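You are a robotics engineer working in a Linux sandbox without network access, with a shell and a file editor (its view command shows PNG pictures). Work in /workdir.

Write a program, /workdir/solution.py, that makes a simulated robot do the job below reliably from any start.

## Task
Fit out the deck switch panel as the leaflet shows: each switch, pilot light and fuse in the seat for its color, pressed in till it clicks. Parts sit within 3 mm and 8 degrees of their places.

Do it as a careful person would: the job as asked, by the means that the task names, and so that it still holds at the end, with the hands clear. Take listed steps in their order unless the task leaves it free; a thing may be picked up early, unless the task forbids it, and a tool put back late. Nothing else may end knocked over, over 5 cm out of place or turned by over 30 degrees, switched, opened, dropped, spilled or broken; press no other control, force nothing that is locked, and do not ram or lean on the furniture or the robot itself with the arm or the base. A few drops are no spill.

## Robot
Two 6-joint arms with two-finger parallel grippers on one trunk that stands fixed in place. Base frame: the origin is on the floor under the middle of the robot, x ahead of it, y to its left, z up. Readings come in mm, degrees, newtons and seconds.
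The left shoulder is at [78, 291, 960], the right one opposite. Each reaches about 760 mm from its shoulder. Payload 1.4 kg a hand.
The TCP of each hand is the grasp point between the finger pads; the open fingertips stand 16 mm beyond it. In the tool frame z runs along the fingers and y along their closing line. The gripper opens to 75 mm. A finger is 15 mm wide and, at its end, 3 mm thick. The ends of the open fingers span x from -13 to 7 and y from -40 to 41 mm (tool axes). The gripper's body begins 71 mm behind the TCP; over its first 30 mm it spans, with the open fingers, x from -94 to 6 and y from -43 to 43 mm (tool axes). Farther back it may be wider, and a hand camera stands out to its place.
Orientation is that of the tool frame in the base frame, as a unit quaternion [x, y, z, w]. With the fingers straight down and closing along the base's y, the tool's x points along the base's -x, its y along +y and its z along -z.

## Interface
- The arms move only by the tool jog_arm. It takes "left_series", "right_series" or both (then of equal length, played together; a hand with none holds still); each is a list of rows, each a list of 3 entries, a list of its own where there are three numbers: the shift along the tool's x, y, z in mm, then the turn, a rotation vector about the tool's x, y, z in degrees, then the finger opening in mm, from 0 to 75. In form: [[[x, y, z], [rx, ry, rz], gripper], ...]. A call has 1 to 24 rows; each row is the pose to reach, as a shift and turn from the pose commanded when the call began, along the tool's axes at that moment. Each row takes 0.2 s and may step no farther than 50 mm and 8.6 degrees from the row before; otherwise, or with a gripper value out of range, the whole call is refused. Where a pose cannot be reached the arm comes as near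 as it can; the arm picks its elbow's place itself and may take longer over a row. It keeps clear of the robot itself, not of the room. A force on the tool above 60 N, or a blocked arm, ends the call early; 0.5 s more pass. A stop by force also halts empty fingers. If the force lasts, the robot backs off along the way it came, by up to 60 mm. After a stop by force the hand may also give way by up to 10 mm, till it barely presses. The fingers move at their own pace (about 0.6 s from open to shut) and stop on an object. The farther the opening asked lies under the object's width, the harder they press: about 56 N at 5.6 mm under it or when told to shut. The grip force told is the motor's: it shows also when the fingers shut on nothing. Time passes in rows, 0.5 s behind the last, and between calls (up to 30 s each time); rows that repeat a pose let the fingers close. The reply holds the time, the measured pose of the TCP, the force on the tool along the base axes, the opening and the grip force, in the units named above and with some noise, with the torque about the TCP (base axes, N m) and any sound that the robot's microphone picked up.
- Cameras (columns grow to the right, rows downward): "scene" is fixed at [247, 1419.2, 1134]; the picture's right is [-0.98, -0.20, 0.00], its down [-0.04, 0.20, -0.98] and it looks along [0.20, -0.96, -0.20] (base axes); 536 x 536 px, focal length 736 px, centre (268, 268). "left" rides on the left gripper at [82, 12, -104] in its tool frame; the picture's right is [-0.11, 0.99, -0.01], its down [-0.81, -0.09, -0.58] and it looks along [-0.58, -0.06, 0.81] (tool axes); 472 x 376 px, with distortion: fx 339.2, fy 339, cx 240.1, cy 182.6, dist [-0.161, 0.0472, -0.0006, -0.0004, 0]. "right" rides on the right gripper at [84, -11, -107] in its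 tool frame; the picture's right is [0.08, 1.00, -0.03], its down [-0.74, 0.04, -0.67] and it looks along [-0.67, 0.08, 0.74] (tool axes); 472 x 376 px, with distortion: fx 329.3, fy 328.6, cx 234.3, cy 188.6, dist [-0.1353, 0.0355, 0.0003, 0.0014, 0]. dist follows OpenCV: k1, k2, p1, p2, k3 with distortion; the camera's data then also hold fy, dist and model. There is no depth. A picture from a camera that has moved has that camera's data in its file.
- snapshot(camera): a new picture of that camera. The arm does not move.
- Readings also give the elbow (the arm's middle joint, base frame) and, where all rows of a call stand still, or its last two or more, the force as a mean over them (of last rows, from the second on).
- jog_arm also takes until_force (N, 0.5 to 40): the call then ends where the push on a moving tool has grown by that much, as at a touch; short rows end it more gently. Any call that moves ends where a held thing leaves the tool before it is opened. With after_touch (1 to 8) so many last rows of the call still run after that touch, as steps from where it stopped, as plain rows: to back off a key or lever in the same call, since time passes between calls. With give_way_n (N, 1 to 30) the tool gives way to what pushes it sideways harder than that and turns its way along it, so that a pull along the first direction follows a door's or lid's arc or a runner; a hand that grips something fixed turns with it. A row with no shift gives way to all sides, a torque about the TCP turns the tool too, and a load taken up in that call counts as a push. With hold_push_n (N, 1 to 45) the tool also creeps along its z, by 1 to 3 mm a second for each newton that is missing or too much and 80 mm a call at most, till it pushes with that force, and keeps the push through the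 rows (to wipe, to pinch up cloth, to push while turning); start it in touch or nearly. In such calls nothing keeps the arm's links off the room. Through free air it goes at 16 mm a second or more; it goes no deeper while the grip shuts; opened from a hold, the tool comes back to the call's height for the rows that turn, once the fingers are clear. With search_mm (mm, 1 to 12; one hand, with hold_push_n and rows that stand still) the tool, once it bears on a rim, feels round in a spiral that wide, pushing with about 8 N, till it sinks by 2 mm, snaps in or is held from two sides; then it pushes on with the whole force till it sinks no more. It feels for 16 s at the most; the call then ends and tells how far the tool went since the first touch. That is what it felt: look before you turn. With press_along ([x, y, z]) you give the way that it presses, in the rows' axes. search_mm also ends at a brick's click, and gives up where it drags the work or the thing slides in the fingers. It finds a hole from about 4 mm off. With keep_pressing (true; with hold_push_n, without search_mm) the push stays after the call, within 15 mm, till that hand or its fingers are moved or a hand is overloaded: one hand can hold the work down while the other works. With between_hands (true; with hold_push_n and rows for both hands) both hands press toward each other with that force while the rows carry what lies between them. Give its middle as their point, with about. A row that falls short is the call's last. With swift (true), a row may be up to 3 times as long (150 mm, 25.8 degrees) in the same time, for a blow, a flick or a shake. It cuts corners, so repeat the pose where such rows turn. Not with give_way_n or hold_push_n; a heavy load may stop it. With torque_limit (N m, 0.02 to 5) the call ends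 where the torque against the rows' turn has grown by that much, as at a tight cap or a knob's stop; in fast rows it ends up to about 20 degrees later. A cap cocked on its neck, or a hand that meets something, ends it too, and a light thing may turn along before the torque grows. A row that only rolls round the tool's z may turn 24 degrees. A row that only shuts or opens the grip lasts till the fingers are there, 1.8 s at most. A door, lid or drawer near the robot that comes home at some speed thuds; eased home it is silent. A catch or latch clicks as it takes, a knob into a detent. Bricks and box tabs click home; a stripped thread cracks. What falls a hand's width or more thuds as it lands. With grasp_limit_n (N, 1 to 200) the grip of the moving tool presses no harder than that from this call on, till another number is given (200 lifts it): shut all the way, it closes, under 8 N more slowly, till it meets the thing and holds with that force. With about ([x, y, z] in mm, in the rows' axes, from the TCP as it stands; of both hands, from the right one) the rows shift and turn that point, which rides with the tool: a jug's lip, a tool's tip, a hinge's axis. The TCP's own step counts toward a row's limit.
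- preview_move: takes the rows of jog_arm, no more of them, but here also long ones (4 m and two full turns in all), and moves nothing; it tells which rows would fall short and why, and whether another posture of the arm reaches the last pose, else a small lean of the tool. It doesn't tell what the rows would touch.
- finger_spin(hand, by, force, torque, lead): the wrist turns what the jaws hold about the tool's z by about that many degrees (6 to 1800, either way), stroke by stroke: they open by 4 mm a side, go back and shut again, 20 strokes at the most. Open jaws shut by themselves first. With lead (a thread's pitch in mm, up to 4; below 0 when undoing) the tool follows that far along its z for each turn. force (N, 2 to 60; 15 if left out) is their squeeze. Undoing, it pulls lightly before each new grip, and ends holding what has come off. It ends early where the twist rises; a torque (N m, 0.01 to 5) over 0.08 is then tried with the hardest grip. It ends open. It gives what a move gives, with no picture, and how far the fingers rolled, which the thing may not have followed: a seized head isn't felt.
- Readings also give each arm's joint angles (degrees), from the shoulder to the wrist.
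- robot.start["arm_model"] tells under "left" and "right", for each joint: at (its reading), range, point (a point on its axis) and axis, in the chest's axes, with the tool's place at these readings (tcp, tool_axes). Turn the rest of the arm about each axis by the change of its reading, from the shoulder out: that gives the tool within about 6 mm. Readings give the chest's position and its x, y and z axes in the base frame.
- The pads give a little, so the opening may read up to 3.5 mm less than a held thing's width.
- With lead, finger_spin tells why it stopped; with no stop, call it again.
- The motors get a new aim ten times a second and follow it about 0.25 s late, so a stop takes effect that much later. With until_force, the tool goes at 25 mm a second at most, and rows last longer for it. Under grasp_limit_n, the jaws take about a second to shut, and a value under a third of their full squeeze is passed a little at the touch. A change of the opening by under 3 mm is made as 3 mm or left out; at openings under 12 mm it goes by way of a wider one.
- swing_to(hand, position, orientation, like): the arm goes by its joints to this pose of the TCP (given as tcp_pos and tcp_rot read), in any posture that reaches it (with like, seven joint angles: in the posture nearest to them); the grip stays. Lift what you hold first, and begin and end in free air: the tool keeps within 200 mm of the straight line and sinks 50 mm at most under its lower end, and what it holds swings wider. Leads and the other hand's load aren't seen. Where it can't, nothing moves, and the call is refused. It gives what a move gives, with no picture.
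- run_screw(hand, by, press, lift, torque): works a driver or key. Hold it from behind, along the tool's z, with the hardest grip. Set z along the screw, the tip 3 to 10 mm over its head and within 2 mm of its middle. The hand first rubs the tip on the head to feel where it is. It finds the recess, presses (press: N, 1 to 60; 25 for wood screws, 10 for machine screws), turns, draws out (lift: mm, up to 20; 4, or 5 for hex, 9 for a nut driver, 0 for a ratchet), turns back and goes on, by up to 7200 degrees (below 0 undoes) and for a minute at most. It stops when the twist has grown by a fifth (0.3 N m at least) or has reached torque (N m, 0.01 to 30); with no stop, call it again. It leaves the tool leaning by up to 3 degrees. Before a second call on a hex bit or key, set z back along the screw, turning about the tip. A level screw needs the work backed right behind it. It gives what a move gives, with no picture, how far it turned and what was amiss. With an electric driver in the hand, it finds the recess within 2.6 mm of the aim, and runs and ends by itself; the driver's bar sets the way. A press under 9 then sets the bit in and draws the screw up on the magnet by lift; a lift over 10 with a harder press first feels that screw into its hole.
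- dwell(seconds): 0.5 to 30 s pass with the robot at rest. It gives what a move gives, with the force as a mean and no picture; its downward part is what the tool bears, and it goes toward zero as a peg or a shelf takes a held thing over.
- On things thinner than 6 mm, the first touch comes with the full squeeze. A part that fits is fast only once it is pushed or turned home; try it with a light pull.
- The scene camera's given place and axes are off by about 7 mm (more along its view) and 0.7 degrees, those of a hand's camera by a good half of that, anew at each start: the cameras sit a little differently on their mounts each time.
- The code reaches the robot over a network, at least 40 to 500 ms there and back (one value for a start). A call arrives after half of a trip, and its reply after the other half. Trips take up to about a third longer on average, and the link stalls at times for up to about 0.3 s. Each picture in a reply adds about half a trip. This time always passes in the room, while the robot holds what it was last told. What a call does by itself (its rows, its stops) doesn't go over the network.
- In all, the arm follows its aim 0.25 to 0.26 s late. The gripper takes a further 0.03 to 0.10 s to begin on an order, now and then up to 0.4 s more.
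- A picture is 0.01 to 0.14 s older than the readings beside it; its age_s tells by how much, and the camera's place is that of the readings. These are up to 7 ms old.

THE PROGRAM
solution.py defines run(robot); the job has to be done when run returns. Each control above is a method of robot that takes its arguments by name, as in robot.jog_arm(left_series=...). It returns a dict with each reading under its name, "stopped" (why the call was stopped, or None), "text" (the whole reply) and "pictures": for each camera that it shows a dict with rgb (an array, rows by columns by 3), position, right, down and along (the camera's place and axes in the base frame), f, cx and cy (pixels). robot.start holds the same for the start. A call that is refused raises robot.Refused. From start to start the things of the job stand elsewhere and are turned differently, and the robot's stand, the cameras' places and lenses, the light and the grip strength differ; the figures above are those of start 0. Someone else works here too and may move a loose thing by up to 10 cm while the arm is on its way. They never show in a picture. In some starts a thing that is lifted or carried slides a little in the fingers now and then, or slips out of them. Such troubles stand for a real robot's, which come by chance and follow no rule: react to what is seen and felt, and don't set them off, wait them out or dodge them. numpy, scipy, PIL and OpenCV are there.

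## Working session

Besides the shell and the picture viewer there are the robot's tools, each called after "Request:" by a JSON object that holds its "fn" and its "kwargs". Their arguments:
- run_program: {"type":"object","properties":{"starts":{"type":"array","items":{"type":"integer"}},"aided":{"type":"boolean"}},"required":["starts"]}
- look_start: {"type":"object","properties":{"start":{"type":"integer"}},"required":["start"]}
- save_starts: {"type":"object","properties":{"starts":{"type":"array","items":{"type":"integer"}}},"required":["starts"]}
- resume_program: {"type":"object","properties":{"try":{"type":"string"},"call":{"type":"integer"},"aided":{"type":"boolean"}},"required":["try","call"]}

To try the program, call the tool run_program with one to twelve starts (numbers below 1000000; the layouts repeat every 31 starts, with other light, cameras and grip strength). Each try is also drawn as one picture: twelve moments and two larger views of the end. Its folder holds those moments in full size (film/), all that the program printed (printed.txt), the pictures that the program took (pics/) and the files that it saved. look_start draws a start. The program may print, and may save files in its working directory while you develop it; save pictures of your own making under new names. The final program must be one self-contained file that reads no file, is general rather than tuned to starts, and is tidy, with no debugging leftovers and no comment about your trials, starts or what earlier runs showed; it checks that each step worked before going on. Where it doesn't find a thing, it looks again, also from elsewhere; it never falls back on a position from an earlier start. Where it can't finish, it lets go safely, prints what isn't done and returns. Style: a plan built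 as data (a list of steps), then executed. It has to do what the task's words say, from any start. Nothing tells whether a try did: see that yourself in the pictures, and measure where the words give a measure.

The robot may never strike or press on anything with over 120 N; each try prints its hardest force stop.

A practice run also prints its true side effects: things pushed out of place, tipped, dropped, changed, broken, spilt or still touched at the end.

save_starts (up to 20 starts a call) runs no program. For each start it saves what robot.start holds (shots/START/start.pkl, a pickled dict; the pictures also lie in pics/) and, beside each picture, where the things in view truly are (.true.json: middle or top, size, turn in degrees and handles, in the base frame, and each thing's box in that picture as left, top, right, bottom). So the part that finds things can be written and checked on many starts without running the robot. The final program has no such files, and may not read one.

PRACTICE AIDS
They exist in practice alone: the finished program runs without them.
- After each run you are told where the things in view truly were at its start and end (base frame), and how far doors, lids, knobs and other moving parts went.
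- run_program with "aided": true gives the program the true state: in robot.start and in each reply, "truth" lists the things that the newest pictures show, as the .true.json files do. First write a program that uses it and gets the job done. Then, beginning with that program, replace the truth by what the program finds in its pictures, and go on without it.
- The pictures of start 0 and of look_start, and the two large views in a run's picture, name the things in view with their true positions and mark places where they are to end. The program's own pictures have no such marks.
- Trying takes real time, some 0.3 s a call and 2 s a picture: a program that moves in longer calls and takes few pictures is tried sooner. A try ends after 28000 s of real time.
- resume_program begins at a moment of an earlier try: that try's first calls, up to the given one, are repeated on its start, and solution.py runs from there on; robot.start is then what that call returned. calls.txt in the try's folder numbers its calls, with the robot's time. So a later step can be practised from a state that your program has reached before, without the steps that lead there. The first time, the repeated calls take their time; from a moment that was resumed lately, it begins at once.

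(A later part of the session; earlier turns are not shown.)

```bash
cd /workdir && cat src/e_arm.py src/f_parts.py
```

```text
# ---------------------------------------------------------------------------
# Moving an arm whose joints are soft and have friction
# ---------------------------------------------------------------------------

STIFFNESS = np.array([80e3, 80e3, 80e3, 10e3, 10e3, 10e3])
FRICTION_LAG = DEG * np.array([0.27, 0.85, 0.6, 0.55, 0.5, 0.42])
LAG_SCATTER = DEG * np.array([0.07, 0.17, 0.2, 0.22, 0.15, 0.15])
DROOP = DEG * np.array([0.0, 0.15, 0.05, 0.05, 0.0, 0.0])
JOINT_SETS = [np.array(chosen) for chosen in itertools.product((True, False), repeat=6)][:-1]
LEAST_ELBOW = 26 * DEG
TRUNK_FRONT = 185.0     # the least x of a hand's camera
MOST_WIND, MOST_SLANT = 44 * DEG, 0.35


class Setback(Exception):
    """A step did not work out."""


class Arm:
    def __init__(self, robot, hand):
        self.robot, self.hand = robot, hand
        self.model = HandModel(hand)
        self.grip, self.cast, self.play, self.q = 75.0, 1.0, 0.0, None
        self.clicked = self.adrift = False
        self.note(robot.start)
        self.aim = self.read_tool
        self.camera = inverse(self.read_tool) @ View(robot.start["pictures"][hand]).pose
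        self.rest = shift(280, 400 * SIDE[hand], 950) @ pointing(0, 0)

    def note(self, reply):
        """Take in the readings of a reply."""
        told = shift(*reply[self.hand + "_tcp_pos"])
        told[:3, :3] = Rotation.from_quat(reply[self.hand + "_tcp_rot"]).as_matrix()
        q = DEG * np.delete(reply[self.hand + "_joint angles"], 2)
        trust = np.r_[[1 / 0.1] * 3, [1 / (0.06 * DEG)] * 3]
        slopes = np.vstack([trust[:, None] * jacobian(self.hand, q), np.eye(6) / (0.035 * DEG)])
        miss = np.r_[trust * gap(tool_pose(self.hand, q), told), np.zeros(6)]
        q = q + np.linalg.lstsq(slopes, miss, rcond=None)[0]
        if self.q is not None:
            self.play = np.clip(self.play - (q[0] - self.q[0]) / max(self.model.give[0], 0.02 * DEG), -1, 1)
        self.q, self.loads = q, joint_loads(self.hand, q, self.play)
        self.read_tool = tool_pose(self.hand, self.q)
        self.opening = reply[self.hand + "_gripper_width"]
        self.force = np.array(reply[self.hand + "_contact_force"])
        sounds = reply.get("text", "").partition("heard:")[2].partition("\n")[0]
        self.clicked = self.clicked or "snap" in sounds or "click" in sounds

    @property
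    def tool(self):
        return self.model.correction(self.q, self.loads) @ self.read_tool

    @property
    def command(self):
        return joint_angles(self.hand, self.aim)[0]

    def spare(self, pose):
        """How many mm farther than this pose the arm reaches well; below zero if it doesn't get there."""
        q, stretch = joint_angles(self.hand, pose)
        to_stop = min(*q - JOINT_RANGE[:, 0], *JOINT_RANGE[:, 1] - q)
        if stretch < 6 or to_stop < 8 * DEG or (pose @ self.camera)[0, 3] < TRUNK_FRONT:
            return -1.0
        read = tool_pose(self.hand, self.model.readings_at(pose))
        return min(stretch - 6, joint_angles(self.hand, read)[1] - 9)

    def skin(self, opening):
        """Points on the edges of the hand and its camera, in the tool's frame."""
        bodies = hand_solids(np.eye(4), opening, 0) + [(CAMERA, self.camera @ self.model.mount, 0)]
        return np.vstack([moved(pose, np.linspace(*ends, int(np.linalg.norm(ends[0] - ends[1]) / 8) + 2))
                          for solid, pose, _ in bodies for ends, _, _ in solid.edges])

    def jog(self, path, openings=()):
        """Command a series of joint angles. The fingers go through `openings` on their way to `self.grip`."""
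        openings = itertools.chain(openings, itertools.repeat(self.grip))
        for first in range(0, len(path), 24):
            poses = [tool_pose(self.hand, q) for q in path[first:first + 24]]
            steps = [motion_vector(inverse(self.aim) @ pose) for pose in poses]
            rows = [[step[:3].tolist(), (step[3:] / DEG).tolist(), float(next(openings))] for step in steps]
            try:
                reply = self.robot.jog_arm(**{self.hand + "_series": rows})
            except self.robot.Refused as refusal:
                self.swing(self.q)
                raise Setback(str(refusal)) from refusal
            self.note(reply)
            self.aim = poses[-1]
            if reply["stopped"] or "out of reach" in reply["text"]:
                self.aim, self.adrift = self.read_tool, True
            if self.adrift:
                self.swing(self.q)
            if reply["stopped"]:
                raise Setback(reply["stopped"])

    def swing(self, q):
        """Go by the joints to a posture. This also makes the commanded pose known again after a stop."""
        aim = tool_pose(self.hand, q)
        try:
            reply = self.robot.swing_to(hand=self.hand, position=aim[:3, 3].tolist(),
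                                        orientation=Rotation.from_matrix(aim[:3, :3]).as_quat().tolist(),
                                        like=np.insert(q / DEG, 2, 0).tolist())
        except self.robot.Refused:
            return
        self.note(reply)
        self.adrift = bool(reply["stopped"])
        self.aim = self.read_tool if self.adrift else aim

    def ramp(self, goal, pace):
        """Commands that lead from the present one to `goal`, by about `pace` mm a row."""
        count = int(travel(self.aim, tool_pose(self.hand, goal)) / pace) + 1
        return list(np.linspace(self.command, goal, count + 1)[1:])

    def set_grip(self, opening, by_way_of=()):
        """Move the fingers, with the joints eased so that none of them creeps on meanwhile."""
        self.grip, eased = opening, self.q - DROOP
        self.jog(self.ramp(eased, 30) + [eased] * (len(by_way_of) + 4), by_way_of)

    def lead(self, change):
        """How far the command must run ahead of joints that are to move by `change`."""
        sense = np.clip(change / LAG_SCATTER, -1, 1)
        play = self.model.give[0] * (sense[0] + abs(sense[0]) * self.play)
        return FRICTION_LAG * sense + np.r_[play, np.zeros(5)] - DROOP

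    def move(self, pose, pace=25.0):
        """Go to a pose by at most `pace` mm a row: the TCP along a straight line, the hand turning with the joints."""
        start = self.tool
        first, last = joint_angles(self.hand, start)[0], joint_angles(self.hand, pose)[0]

        def on_the_way(share):
            turned = tool_pose(self.hand, first + share * (last - first))
            return shift(*gap(turned, between(start, pose, share))[:3]) @ turned

        length = 8 * max(travel(on_the_way(step / 8), on_the_way((step + 1) / 8)) for step in range(8))
        count = int(length / pace * np.pi / 2) + 2
        shares = (1 - np.cos(np.linspace(0, np.pi, count + 1))) / 2
        path = np.array([self.model.readings_at(on_the_way(share)) for share in shares])
        path[:, 0] += self.q[0] - path[0, 0]
        path += np.maximum(LEAST_ELBOW - path[:, 2:3], 0) * [0, -0.5, 1, -0.5, 0, 0]
        path = np.clip(path, JOINT_RANGE[:, 0] + 2 * DEG, JOINT_RANGE[:, 1] - 2 * DEG)
        trend = path - path[np.maximum(np.arange(count + 1) - max(4, count // 3), 0)]
        trend[:4] = trend[min(4, count)]
        commands = [q + self.lead(change) for q, change in zip(path, trend)]
        self.jog(self.ramp(commands[0], 20) + commands[1:] + commands[-1:] * 2)

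    def home_in(self, pose, point, slack):
        """Nudge the fewest joints till `point` of the tool is where `pose` puts it.

        `slack` is what may remain: mm sideways, mm in height, and degrees. It grows if the joints keep overshooting."""
        weights = 1 / np.r_[slack[0], slack[0], slack[1], [slack[2] * DEG] * 3]
        urge = np.zeros(6)
        for tries in range(20):
            miss = weights * gap(self.tool, pose, point)
            self.tries = tries  # DEV
            if np.linalg.norm(miss) < 1.12 ** max(tries - 3, 0):
                return
            slopes = jacobian(self.hand, self.q)
            slopes[:3] += np.cross(slopes[3:].T, self.tool[:3, :3] @ point).T
            slopes *= weights[:, None]

            def outcome(chosen):
                change = np.zeros(6)
                change[chosen] = np.linalg.lstsq(slopes[:, chosen], miss, rcond=None)[0]
                scatter = ((slopes * LAG_SCATTER)[:, chosen] ** 2).sum()
                return ((miss - slopes @ change) ** 2).sum() + 0.2 * scatter, change

            change = min(map(outcome, JOINT_SETS), key=lambda result: result[0])[1]
            before, sense = self.q, np.sign(change)
            goal = before + change + self.lead(sense) + sense * urge * LAG_SCATTER
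            self.jog(self.ramp(goal - sense * np.minimum(np.abs(change), 2 * LAG_SCATTER), 30) + [goal])
            urge = np.where((self.q - before) * change < 0.3 * change**2, urge + 0.7, 0)

    def bearing(self, pose, point, force):
        """The command that bears down with `force` newtons on `point` of the tool, held up at `pose`.

        Where that would wind the wrist up too far, the push slants a little toward the fingers' own line."""
        q = np.r_[self.q[0], self.model.readings_at(pose)[1:]]
        for slant in np.linspace(0, MOST_SLANT, 8):
            push = force * (slant * unit(pose[:3, 2] * [1, 1, 0]) - UP)
            torques = jacobian(self.hand, q).T @ np.r_[push, np.cross(pose[:3, :3] @ point, push)]
            goal = q + torques * (1 / STIFFNESS + self.model.give / 1000)
            wind = np.linalg.norm(gap(tool_pose(self.hand, q), tool_pose(self.hand, goal))[3:])
            self.wound = round(slant, 2), round(wind / DEG)  # DEV
            if wind < MOST_WIND:
                return goal
        raise Setback("the arm cannot press so hard in this posture")

    def push(self, pose, point, force):
        goal = self.bearing(pose, point, force)
        self.jog(self.ramp(goal, 15) + [goal] * 3)

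    def stroke(self, pose, point, force):
        """Raise the push to `force` for a moment, and ease it again."""
        rise = self.ramp(self.bearing(pose, point, force), 42)[:11]
        self.jog(rise + rise[-1:] + rise[::-1] + [self.command])

    def look(self, margin=2.0):
        """A picture from the hand's camera at rest, with its pose and lens set right by the hand's model."""
        for _ in range(3):
            view = View(self.robot.snapshot(camera=self.hand)["pictures"][self.hand], self.cast)
            if np.linalg.norm(gap(self.read_tool @ self.camera, view.pose)[:3]) < 1.2:
                self.camera = between(self.camera, inverse(self.read_tool) @ view.pose, 0.1)
                break
            trace("   unsettled")  # DEV
            self.note(self.robot.dwell(seconds=0.6))
        view.q, view.loads, view.read_pose, view.read_lens = self.q, self.loads, view.pose, view.lens
        view.pose = self.model.correction(self.q, self.loads) @ view.read_pose @ self.model.mount
        view.tool = view.pose @ inverse(self.camera @ self.model.mount)
        view.lens = view.read_lens + self.model.lens
        view.screens = hand_solids(inverse(view.pose) @ view.tool, self.opening, margin)
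        return view


# ---------------------------------------------------------------------------
# The parts, and finding them in pictures
# ---------------------------------------------------------------------------

@dataclass(eq=False)
class Kind:
    """A kind of part. Its z points out of the seat; its origin is where it bears on the seat."""
    name: str
    bodies: list    # solids and their finishes
    symmetry: int   # the least turn about z, in degrees, that is taken to change nothing
    grips: dict     # for setting it in: the hand's heading in degrees, and the width between the fingers
    tips: float     # how far over the origin the fingertips then stay
    waist: float    # the z at which it is taken when it has fallen over
    rise: float     # how far over the panel's face the seat lies
    rests: tuple    # how it may be put down: tilts about x (0) or y (1), in degrees
    falls: tuple    # how else it may land

    def __post_init__(self):
        self.hull = Solid(np.vstack([solid.corners for solid, _ in self.bodies]))
        self.foot, self.top = self.hull.corners[:, 2].min(), self.hull.corners[:, 2].max()
        self.head = np.array([0.0, 0.0, self.top / 2])


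def rocker_half(sign):
    profile = (0, 3.6), (0, 11.1), (15.1, 3.6), (15.1, 14.3)
    return Solid([(sign * x, y, z) for y in (-9.7, 9.7) for x, z in profile])


def blade(sign):
    return Solid(list(itertools.product((-0.6, 0.6), (4.4 * sign, 12.6 * sign), (-13.0, 0))))


FUSE = Kind("fuse", [(block(8.7, 28.8, 0, 21.0), "paint"), (blade(1), "tin"), (blade(-1), "tin")],
            symmetry=180, grips={0: 28.8}, tips=6.0, waist=10.5, rise=4.9,
            rests=((1, 90),), falls=((0, 90), (1, 180), (1, 0)))
LIGHT = Kind("light", [(lathed((15, 3.4), (15, 10.4), (13.7, 12.35), (11.1, 13.5)), "paint"),
                       (lathed((16.8, 0), (16.8, 3.4)), "chrome"),
                       (lathed((10, 0), (10, -12.8), (7.8, -14)), "black")],
             symmetry=15, grips={0: 15.0}, tips=3.0, waist=4.0, rise=0.0,
             rests=((1, 90),), falls=((1, 74), (1, 50), (1, 25), (1, 180), (1, 0)))
SWITCH = Kind("switch", [(rocker_half(1), "paint"), (rocker_half(-1), "paint"),
                         (block(36.8, 24.8, 0, 3.6), "black"), (block(31.9, 20.1, -18.3, 0), "black")],
              symmetry=180, grips={0: 19.4, 90: 30.2}, tips=4.8, waist=1.8, rise=0.0,
              rests=((1, 0), (0, 82.7), (1, 82.4)), falls=((1, 180),))

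# What the leaflet shows: the kinds in the order in which they go in, and their colours from left to right
LEAFLET = {FUSE: ("blue", "red", "orange", "green", "yellow", "yellow"),
           LIGHT: ("green", "yellow", "green", "red", "yellow", "red"),
           SWITCH: ("black", "black", "white", "red", "white", "red")}


@dataclass(eq=False)
class Part:
    """A part, at its pose in the room or, while it is held, in the tool's frame."""
    kind: Kind
    colour: str
    scale: float
    pose: np.ndarray = None
    doubt: np.ndarray = None    # covariance of the pose, about the head
    sunk: bool = False          # its foot is in a hole
    column: int = None          # the seat that it stands in
    presses: int = 0
    home: bool = False          # it has clicked
    hue: float = None
    merit: float = 0.0          # how well it matched its last picture

    @property
    def body(self):
        return self.pose @ sized(self.scale)

    @property
    def head(self):
        return moved(self.body, self.kind.head)

    @property
    def fallen(self):
        return self.pose[2, 2] < 0.95

    def overlaps(self, other):
        return np.linalg.norm(self.head - other.head) < 22

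    def resting(self, spot, attitude):
        """Its pose with the head over a spot on a floor, turned as `attitude` is."""
        body = attitude @ sized(self.scale)
        lowest = moved(body, self.kind.hull.corners)[:, 2].min()
        return shift(*(spot - np.r_[moved(body, self.kind.head)[:2], lowest])) @ attitude

    def layers(self, eye):
        """Its bodies in sight with their colours, the farthest from `eye` first."""
        def distance(body):
            heights = body[0].corners[:, 2]
            return abs(eye[2] - np.clip(eye[2], heights.min(), heights.max()))

        return [(solid, self.colour if finish == "paint" else finish)
                for solid, finish in sorted(self.kind.bodies, key=distance, reverse=True)
                if solid.middle[2] > 0 or not self.sunk]

    def outline(self, eye):
        """The edges that show against something of another colour."""
        layers = self.layers(eye)
        from_eye = shift(*-eye)
        edges = [np.zeros((0, 9))]
        for solid, finish in layers:
            if finish == "chrome":
                continue
            rows = solid.outline(eye)
            for other, other_finish in layers:
                if other is not solid:
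                    rays = rows[:, :3] - eye
                    lost = (other.hides(from_eye, 3 * rays, 0.2) if other_finish == finish
                            else other.hides(from_eye, rays, -0.1))
                    rows = rows[~lost]
            edges.append(rows)
        return np.vstack(edges)


def by_merit(parts):
    return sorted(parts, key=lambda part: -part.merit)


def spreads(*deviations):
    """A covariance from deviations in mm along, and in degrees about, the three axes."""
    return np.diag(np.r_[deviations[:3], DEG * np.array(deviations[3:])] ** 2)


def match_patches(view, part, body, reach):
    """How well the part's colours cover the picture's (0 to 1), and at which shift in pixels.

    `body` is its scaled pose in the camera's frame."""
    middle = moved(body, [0, 0, (part.kind.foot + part.kind.top) / 2])
    half = int(27 * part.scale * view.lens[0] / max(middle[2], 40)) + 4
    centre = np.round(view.project(middle))
    patches, whole = {}, 0
    for solid, finish in part.layers(inverse(body)[:3, 3]):
        cover = view.cover(solid, body, centre - half, (2 * half + 1,) * 2)
        patches = {name: patch * (1 - cover) for name, patch in patches.items()}
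        patches[finish] = patches.get(finish, 0) + cover
        whole = whole | cover
    around = cv2.dilate(whole, np.ones((half // 6 * 2 + 1,) * 2)) - patches.pop("chrome", 0) - patches.pop("tin", 0)
    patches.pop("white", None)

    def overlap(image, patch):
        corner = centre - half - reach
        window = cv2.warpAffine(image, np.c_[np.eye(2), -corner], (2 * (half + reach) + 1,) * 2)
        return cv2.matchTemplate(window, np.float32(patch), cv2.TM_CCORR)

    common = either = area = 1e-6
    for finish, patch in patches.items():
        both = overlap(view.mask(finish), patch)
        common, area = common + both, area + patch.sum()
        either = either + overlap(view.clear, patch) + overlap(view.mask(finish), around) - both
    scores = common / np.maximum(either, 0.7 * area + 1)
    row, column = np.unravel_index(scores.argmax(), scores.shape)
    return scores[row, column], np.array([column, row]) - reach


def best_match(view, part, poses, reach):
    """The part at that one of the poses, slid level by up to `reach` mm, where its colours match best."""
    back = inverse(view.pose)
    bodies = [back @ pose @ sized(part.scale) for pose in poses]
    reach = int(reach * view.lens[0] / max(bodies[0][2, 3], 60)) + 1
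    matches = [match_patches(view, part, body, reach) for body in bodies]
    best = int(np.argmax([score for score, _ in matches]))
    start, up = moved(bodies[best], part.kind.head), back[:3, 2]
    ray = view.rays(view.project(start) + matches[best][1])[0]
    body = shift(*(ray * (start @ up) / (ray @ up) - start)) @ bodies[best]
    return replace(part, pose=view.pose @ body @ sized(1 / part.scale), merit=match_patches(view, part, body, 1)[0])


def blobs(view, mask, height):
    """The middles of a mask's part-sized patches on a level, near the camera."""
    cell = 2.5
    xs, ys = (view.pose[axis, 3] + np.arange(-340, 341, cell) for axis in (0, 1))
    plan, seen = level_plan(view, mask, xs, ys, height)
    plan = np.float32(plan * seen)
    plan = cv2.GaussianBlur(plan, (0, 0), 8 / cell) - cv2.GaussianBlur(plan, (0, 0), 24 / cell)
    return [(xs[i], ys[j]) for i, j in np.argwhere((plan > 0.15) & (plan == cv2.dilate(plan, np.ones((7, 7)))))]


def fit_part(view, part, frame=np.eye(4), reaches=(4, 2.5, 2), solids=()):
    """The part with its edges fitted to the picture, and the share of them that was found.

    `frame` is where the frame of its pose lies in the room."""
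    root = np.linalg.cholesky(part.doubt)
    into_camera, pivot = inverse(view.pose) @ frame, shift(*part.head)
    about_head = inverse(pivot) @ part.pose

    def place(values):
        return into_camera @ pivot @ motion(root @ values) @ about_head @ sized(part.scale)

    fit = fit_edges(view, place, np.ones(6), [(part.outline, view.light, reach, 0.5) for reach in reaches], solids)
    if fit.doubt is None:
        return part, 0.0
    view.fits = getattr(view, "fits", []) + [fit]  # DEV
    return replace(part, pose=pivot @ motion(root @ fit.values) @ about_head, doubt=root @ fit.doubt @ root.T), fit.share


def fit_merit(view, part, frame=np.eye(4)):
    """The part fitted to the picture, with a merit of up to 1 for its edges and 1 for its colours."""
    seen, share = fit_part(view, part, frame)
    return replace(seen, merit=share + match_patches(view, seen, inverse(view.pose) @ frame @ seen.body, 1)[0])


def paint_seen(view, part):
    """The name and the hue of the colour that the picture shows on the part's painted bodies."""
    body, size = inverse(view.pose) @ part.body, view.gray.shape[::-1]
    painted = np.zeros(size[::-1], np.uint8)
    for solid, finish in replace(part, colour="paint").layers(inverse(body)[:3, 3]):
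        painted[view.cover(solid, body, np.zeros(2), size) > 0] = finish == "paint"
    painted = cv2.erode(painted, np.ones((3, 3))) * view.clear > 0
    if painted.sum() < 20:
        return None, None
    hue, saturation, _ = cv2.cvtColor(np.median(view.rgb[painted], axis=0)[None, None], cv2.COLOR_RGB2HSV)[0, 0]
    if part.kind is SWITCH and saturation < 0.4:
        return "black" if view.mask("black")[painted].mean() > 0.5 else "white", None
    names = [name for name in LEAFLET[part.kind] if name in PAINTS]
    return min(names, key=lambda name: hue_gap(hue, PAINTS[name][0])), (hue + 60) % 360 - 60
```

```bash
cd /workdir && cat src/c_shapes.py src/j_search.py src/z_main.py exp/devtail.py
```

```text
# ---------------------------------------------------------------------------
# Shapes. Panel and parts are given at scale 1; their common scale is measured.
# ---------------------------------------------------------------------------

FINGER_TIP = Solid([(5, 0, 16), (5, 1.3, 16), (-6, 0, 16), (-6, 1.3, 16),
                    (5.5, 0, -8), (5.5, 7, -8), (-25, 0, -8), (-25, 7, -8)])
FINGER_ROOT = Solid([(5.5, 0, -8), (5.5, 7, -8), (-25, 0, -8), (-25, 7, -8),
                     (6, 0, -58), (6, 26, -58), (-88, 0, -58), (-88, 26, -58), (-80, 0, -44)])
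PALM = Solid(list(itertools.product((-96, 8), (-64, 64), (-56, -95))))
CAMERA = block(30, 30, -28, 2)
MIRROR = np.diag([1.0, -1.0, 1.0, 1.0])

PITCH = 47.0
COLUMNS = PITCH * (2.5 - np.arange(6))
ROW = {"fuse": 39.87, "light": 0.0, "switch": -46.13}
PANEL_FRONT, PANEL_BACK, PANEL_HALF, PANEL_HEIGHT = -85.0, 73.0, 154.0, 45.0
SWITCH_HOLE, LIGHT_HOLE, CHAMFER = (33.2, 21.3), 10.8, 0.9
HOLDER = block(14.2, 36.1, 0.0, 4.9)
SEAT_PATCH = {"fuse": HOLDER, "light": block(LIGHT_HOLE, LIGHT_HOLE, -1, 0), "switch": block(*SWITCH_HOLE, -1, 0)}
PANEL_BOX = Solid(list(itertools.product((PANEL_FRONT, PANEL_BACK), (-PANEL_HALF, PANEL_HALF), (-PANEL_HEIGHT, 0))))
PANEL_FOOT = Solid(list(itertools.product((PANEL_FRONT, PANEL_BACK), (-178, 178), (-PANEL_HEIGHT, -37))))

# The block in which the fuses and the lights stand ready
TRAY_LENGTH, TRAY_WIDTH, TRAY_HEIGHT = 243.0, 208.0, 18.3
TRAY = block(TRAY_LENGTH, TRAY_WIDTH, -TRAY_HEIGHT, 0)
TRAY_HOLES = {kind: np.array(list(itertools.product((38.5 * side, 93 * side), (-75.4, 0, 75.4), [0])))
              for kind, side in (("fuse", 1), ("light", -1))}


def hand_solids(tool, opening, margin):
    """The gripper's bodies, for a tool pose in a camera's frame."""
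    fingers = [tool @ shift(y=opening / 2), tool @ MIRROR @ shift(y=opening / 2)]
    return ([(FINGER_TIP, finger, margin) for finger in fingers]
            + [(FINGER_ROOT, finger, margin + 0.5) for finger in fingers] + [(PALM, tool, margin)])


def rim(rows, eye):
    """Where the dark of a chamfered hole ends: at the chamfer's foot, or at its lip if that hides it."""
    foot, lip = rows[:, :3] - CHAMFER * UP, rows[:, :3] + CHAMFER * rows[:, 6:9]
    hidden = ((eye - lip) * (UP - rows[:, 6:9])).sum(axis=1) < 0
    return np.c_[np.where(hidden[:, None], lip, foot), rows[:, 3:]]


def seat_outline(kind, eye):
    """The edge of an empty seat's dark patch."""
    if kind == "fuse":
        return HOLDER.outline(eye, 3.0)
    if kind == "light":
        angles = np.arange(16) * np.pi / 8
        out = np.c_[np.cos(angles), np.sin(angles), 0 * angles]
        return rim(np.c_[out * LIGHT_HOLE / 2, np.cross(UP, out), out], eye)
    half = np.r_[SWITCH_HOLE, 0] / 2
    sides = [(np.array(out), np.cross(UP, out)) for out in ((1, 0, 0), (-1, 0, 0), (0, 1, 0), (0, -1, 0))]
    return rim(np.vstack([edge_points((out - along) * half, (out + along) * half, out, 3.0, 1.0)
                          for out, along in sides]), eye)


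def panel_outline(eye, filled=()):
    rows = [np.zeros((0, 9))]
    for kind, column in itertools.product(ROW, range(6)):
        if (kind, column) not in filled:
            middle = np.array([ROW[kind], COLUMNS[column], 0.0])
            rows.append(seat_outline(kind, eye - middle) + np.r_[middle, np.zeros(6)])
    return np.vstack(rows)


# ---------------------------------------------------------------------------
# Searching for a part that has been moved or has fallen
# ---------------------------------------------------------------------------

SIGHT = np.array([-0.47, 0.0, 0.88])    # the middle of a hand camera's free view, in the tool's axes


def vantage(arm, bench, spot, aside):
    """A pose from which the camera sees a spot, heading `aside` degrees off the arm's own line; or None."""
    toward = spot - arm_foot(arm.hand)
    for lean in range(0, 33, 8):
        tool = shift(z=bench.cruise - 15) @ pointing(np.arctan2(toward[1], toward[0]) + aside * DEG, lean * DEG)
        eye, sight = moved(tool, arm.camera[:3, 3]), tool[:3, :3] @ SIGHT
        pose = shift(*(spot - eye - sight * (spot[2] - eye[2]) / sight[2])) @ tool
        if arm.spare(pose) > 3:
            return pose
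    return None


def look_at(arm, bench, spot, asides):
    """Pictures of a spot from several sides, in which all that is known is screened off."""
    arm.grip = 75.0
    for pose in (vantage(arm, bench, spot, aside) for aside in asides):
        if pose is not None:
            arm.move(pose, 30)
            view = arm.look(3)
            view.screens += bench.screens(view)
            yield view


def lies(bench, part, floor):
    """The ways in which a part may have come to rest on a floor, in groups of like headings."""
    kind = part.kind
    poses = [(part.resting(floor, turn(axis, tilt * DEG)), False) for axis, tilt in kind.rests + kind.falls]
    poses += [(hole.pose @ cocked, True) for hole in bench.holes(kind) if np.hypot(*(hole.pose[:2, 3] - floor[:2])) < 25
              for cocked in (np.eye(4), shift(z=6) @ turn(0, 25 * DEG))]
    for pose, sunk in poses:
        pivot = shift(*replace(part, pose=pose).head)
        yaws = np.arange(0, kind.symmetry if abs(pose[2, 2]) > 0.99 else 360, 15) * DEG
        for group in np.array_split(yaws, (len(yaws) + 2) // 3):
            yield replace(part, sunk=sunk), [pivot @ turn(2, yaw) @ inverse(pivot) @ pose for yaw in group]


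def guesses_at(view, bench, part, x, y):
    """The part's likely poses near a spot, the best first."""
    guesses = [best_match(view, *lie, 24) for level in bench.levels(x, y) for lie in lies(bench, part, np.array([x, y, level]))]
    return by_merit(guesses)


def glimpses(view, bench, part):
    """The part at the poses at which the picture may show it, the best first."""
    mask = view.mask(part.colour) if part.colour in PAINTS else 0
    if part.kind is not FUSE:
        mask = np.float32(np.maximum(mask, view.mask("black") * ~bench.hole_mask(view)))
    spots = [(x, y) for level in (bench.table, bench.tray[2, 3], bench.panel[2, 3]) for x, y in blobs(view, mask, level + 8)
             if level in bench.levels(x, y) and bench.is_on_site(x, y) and np.linalg.norm(view.pose[:3, 3] - [x, y, level]) < 360]
    fits = [fit_merit(view, guess) for spot in spots for guess in guesses_at(view, bench, part, *spot)[:3] if guess.merit > 0.4]
    return [replace(fit, doubt=part.doubt) for fit in by_merit(fits) if fit.merit > 1.2]


def fit_all(views, part):
    """The part fitted to several pictures, with its mean merit in them."""
    loose = part.doubt
    for _ in range(2):
        part, merits = replace(part, doubt=loose), []
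        for view in views:
            part = fit_merit(view, replace(part, doubt=part.doubt + spreads(0.6, 0.6, 0.3, 0.2, 0.2, 0.3)))
            merits.append(part.merit)
    return replace(part, merit=np.mean(merits))


def make_out(views, bench, glimpse):
    """The part that pictures from several sides show where it was glimpsed, or None."""
    fits = [fit_all(views[number:] + views[:number], guess) for number, view in enumerate(views)
            for guess in guesses_at(view, bench, glimpse, *glimpse.head[:2])[:10]]
    part = max(fits, key=lambda fit: fit.merit, default=glimpse)
    trace("  glimpse", glimpse.colour, glimpse.head, round(float(glimpse.merit), 2), len(views), [(round(float(f.merit), 2), *f.head.round(), *(np.arcsin(f.pose[2, :3].clip(-1, 1)) / DEG).round(), f.sunk) for f in sorted(fits, key=lambda f: -f.merit)[:2]])  # DEV
    paints = [paint for paint in (paint_seen(view, part) for view in views) if paint[0]]
    if part.merit < 1.6 - 0.12 * len(views):
        return None
    colour = Counter(name for name, _ in paints).most_common(1)[0][0] if paints else part.colour
    hues = [hue for name, hue in paints if name == colour and hue is not None]
    return replace(part, colour=colour, hue=np.median(hues) if hues else None)


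def search_at(arm, bench, spot, aside, kind):
    """Look round a spot for the missing parts of a kind, and list those that are made out."""
    for view, colour in itertools.product(look_at(arm, bench, spot, [aside]), dict.fromkeys(bench.missing(kind))):
        for glimpse in glimpses(view, bench, Part(kind, colour, bench.scale, doubt=spreads(3, 3, 2, 5, 5, 7)))[:7]:
            if colour in bench.missing(kind) and not any(glimpse.overlaps(other) for other in bench.decoys):
                part = make_out(list(look_at(arm, bench, glimpse.head, (-40, 0, 40))), bench, glimpse)
                for found in share_out([part] if part else [], bench.missing(kind)):
                    bench.add(found)
                bench.decoys.append(glimpse)


# ---------------------------------------------------------------------------
# The plan
# ---------------------------------------------------------------------------

SEARCH_GRID = list(itertools.product(range(320, 700, 120), range(-560, 641, 150)))


class Job:
    def __init__(self, robot):
        self.arms = {hand: Arm(robot, hand) for hand in SIDE}
        self.bench = None
        self.surveys, self.vain_searches = Counter(), Counter()

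    def call_on(self, arm):
        """Give an arm the table to itself."""
        for other in self.arms.values():
            if other is not arm:
                park(other)
        arm.swing(arm.q)

    def measure(self):
        self.bench = measure_up(list(self.arms.values()))

    def is_measured(self):
        return self.bench is not None

    def look_over(self, hand):
        self.call_on(self.arms[hand])
        survey(self.arms[hand], self.bench, [kind for kind in LEAFLET if STOCK_SIDE[kind] == hand], self.surveys[hand])
        if not self.surveys[hand]:
            self.bench.front = min([self.bench.front] + [moved(inverse(self.bench.frame), part.head)[0] for part in self.bench.parts])
        self.surveys[hand] += 1

    def is_listed(self, hand):
        return self.is_measured() and not any(self.bench.missing(kind) for kind in LEAFLET if STOCK_SIDE[kind] == hand)

    def search(self, kind):
        """Search for the missing parts of a kind, outward from where one was last seen."""
        bench, aside = self.bench, (0, 30, -30)[self.vain_searches[kind]]
        bench.decoys, origin = [], bench.last_seen[:2]
        for x, y in [origin] + sorted(SEARCH_GRID, key=lambda spot: np.linalg.norm(spot - origin)):
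            spot = bench.floor(x, y)
            arm = min(self.arms.values(), key=lambda arm: np.linalg.norm(arm_foot(arm.hand) - spot))
            if bench.missing(kind) and bench.is_on_site(x, y):
                self.call_on(arm)
                search_at(arm, bench, spot, aside, kind)
        self.vain_searches[kind] += bool(bench.missing(kind))

    def next_leg(self, kind, column):
        """The part to be moved toward a seat, and its next leg. One that has fallen goes before one that stands ready."""
        bench, arms, colour = self.bench, list(self.arms.values()), LEAFLET[kind][column]
        occupant = bench.seated().get((kind.name, column))
        parts = [occupant] if occupant else [part for part in bench.parts if part.kind is kind
                                             and (part.column is None or LEAFLET[kind][part.column] != colour)]
        parts = [part for part in parts if part.colour == colour and part.presses < 3]
        routes = [(part, legs) for part in parts if (legs := Router(bench, arms, part).route(bench.seat(kind, column)))]
        routes = routes or [(part, legs) for part in parts if (legs := Router(bench, arms, part, rough=True).way_out())]
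        if not routes:
            trace("!! NO ROUTE", colour, kind.name, column + 1, [p.head for p in parts])  # DEV
            return None
        part, legs = min(routes, key=lambda route: (not route[0].fallen, route_cost(route[1])))
        trace(colour, kind.name, column + 1, part.head, (np.arcsin(part.pose[2, :3].clip(-1, 1)) / DEG).round(), show(legs))  # DEV
        return part, legs[0]

    def fill(self, kind, column):
        """Work on a seat, leg by leg, till its part has clicked home or nothing more can be tried."""
        for _ in range(10):
            checkpoint(self)  # DEV
            if self.bench.missing(kind) and self.vain_searches[kind] < 3:
                self.search(kind)
            if self.is_filled(kind, column) or not (move := self.next_leg(kind, column)):
                return
            part, leg = move
            self.call_on(leg.arm)
            try:
                Carry(self.bench, part, leg).run()
            except Gone:
                trace("!! SETBACK", traceback.format_exc().split("Gone:")[-1].strip())  # DEV
                self.bench.lose(part)
                if part.sunk and part.column is None:
                    self.look_over(STOCK_SIDE[kind])
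            except Setback:
                trace("!! SETBACK", traceback.format_exc().split("Setback:")[-1].strip())  # DEV
                continue

    def is_filled(self, kind, column):
        return self.is_measured() and any(part.home and (part.kind, part.column) == (kind, column) for part in self.bench.parts)

    def clear_hands(self):
        for arm in self.arms.values():
            park(arm)

    def are_hands_clear(self):
        return all(is_parked(arm) for arm in self.arms.values())


@dataclass
class Step:
    title: str
    action: Callable
    check: Callable
    arguments: tuple = ()


def make_plan():
    """The stages of the job in their order. Within a stage, a step that has failed is tried again after the others."""
    return [[Step("find the panel", Job.measure, Job.is_measured)],
            [Step(f"find the parts on the {hand}", Job.look_over, Job.is_listed, (hand,)) for hand in SIDE],
            *([Step(f"{colour} {kind.name} in seat {column + 1}", Job.fill, Job.is_filled, (kind, column))
               for column, colour in enumerate(colours)] for kind, colours in LEAFLET.items()),
            [Step("take the hands clear", Job.clear_hands, Job.are_hands_clear)]]


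def run(robot):
    job = Job(robot)
    job = dev_job(job, robot)  # DEV
    for stage in make_plan():
        for step in stage * 3:
            if not step.check(job, *step.arguments) and (job.is_measured() or step.action in (Job.measure, Job.clear_hands)):
                try:
                    step.action(job, *step.arguments)
                except Setback as trouble:
                    print(f"{step.title}: {trouble}")
        for step in stage:
            if not step.check(job, *step.arguments):
                print("not done:", step.title)




import pickle,time,traceback
np.set_printoptions(precision=1,suppress=True,linewidth=200,legacy='1.25')
LOG=[];TR=open('trace.txt','w')
def trace(*a): print('#%d'%(len(LOG)-1),*a,file=TR,flush=True)
def short(g): return ' '.join('%.1f'%x for x in g[:3])+' | '+' '.join('%.1f'%x for x in g[3:]/DEG)
def save_state(panel,arms): pickle.dump((panel,{a.hand:(a.model.values,a.aim,a.cast) for a in arms},None),open('state.pkl','wb'))
class Logged:
    def __init__(s,robot):
        s.r=robot;s.start=robot.start;s.Refused=robot.Refused;LOG.append(('start',{},robot.start))
    def __getattr__(s,name):
        def f(**k):
            try: r=getattr(s.r,name)(**k)
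            except s.Refused as e: trace('!! REFUSED',name,e);raise
            LOG.append((name,k,dict(r,pictures={c:dict(p,rgb=cv2.imencode('.png',np.asarray(p['rgb']))[1].tobytes()) for c,p in r.get('pictures',{}).items()})))
            ex=[l for l in r['text'].split('\n') if not l.startswith(('t:','left_','right_','chest','stops so far','stopped in','heard: snap')) and 'allow a turn' not in l] if name!='snapshot' else []
            if ex or r.get('stopped'): trace('!!',name,r.get('stopped'),ex)
            return r
        return f
_run=run
def run(robot):
    t=time.time()
    try: _run(Logged(robot))
    except Exception as e: trace('!! CRASH',traceback.format_exc());print('CRASH',repr(e))
    finally:
        pickle.dump(LOG,open('log.pkl','wb'));print('real %.0f s cpu %.0f'%(time.time()-t,time.process_time()))
def show(legs):
    if not legs: return 'NONE'
    out=[]
    for l in legs:
        t=l.target.pose@l.grasp
        out.append(f"{l.arm.hand[0]} w{l.width:.0f} lean{-np.arcsin(t[2,0])/DEG:.0f} "+(f"seat{l.target.column+1}" if l.target.hole else f"({t[0,3]:.0f},{t[1,3]:.0f}) tilt{np.arccos(np.clip(l.target.pose[2,2],-1,1))/DEG:.0f}"))
    return ' > '.join(out)+' c%.0f'%route_cost(legs)
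def checkpoint(job):
    b=job.bench
    pickle.dump((np.r_[b.frame[:3,3],yaw_of(b.frame),b.scale],{a.hand:(a.model.values,a.aim,a.cast,a.camera,a.play,a.grip) for a in job.arms.values()},
                 [dict(vars(p),kind=p.kind.name) for p in b.parts],(b.tray,b.front,b.last_seen)),open('ck%d.pkl'%(len(LOG)-1),'wb'))
def dev_job(job,robot):
    return resumed(robot,RESUME) if 'RESUME' in globals() else job
if 'RESUME' in globals():
    _init=Job.__init__
    def _again(job,robot):
        robot.start=dict(robot.dwell(seconds=0.5),pictures={h:robot.snapshot(camera=h)['pictures'][h] for h in SIDE});LOG[0]=('start',{},robot.start);_init(job,robot)
    Job.__init__=_again
def resumed(robot,path):
    panel,st,parts,more=pickle.load(open('/workdir/runs/'+path,'rb'))
    job=Job(robot);job.bench=b=Bench(panel);job.surveys=Counter(SIDE.keys());b.tray,b.front,b.last_seen=more
    for h,a in job.arms.items():
        a.model=HandModel(h,st[h][0]);a.cast=st[h][2];a.aim=st[h][1];a.camera,a.play,a.grip=st[h][3:]
    K={k.name:k for k in LEAFLET}
    b.parts=[Part(**dict(p,kind=K[p['kind']])) for p in parts or []]
    Job.is_listed=lambda s,h:True
    return job
```

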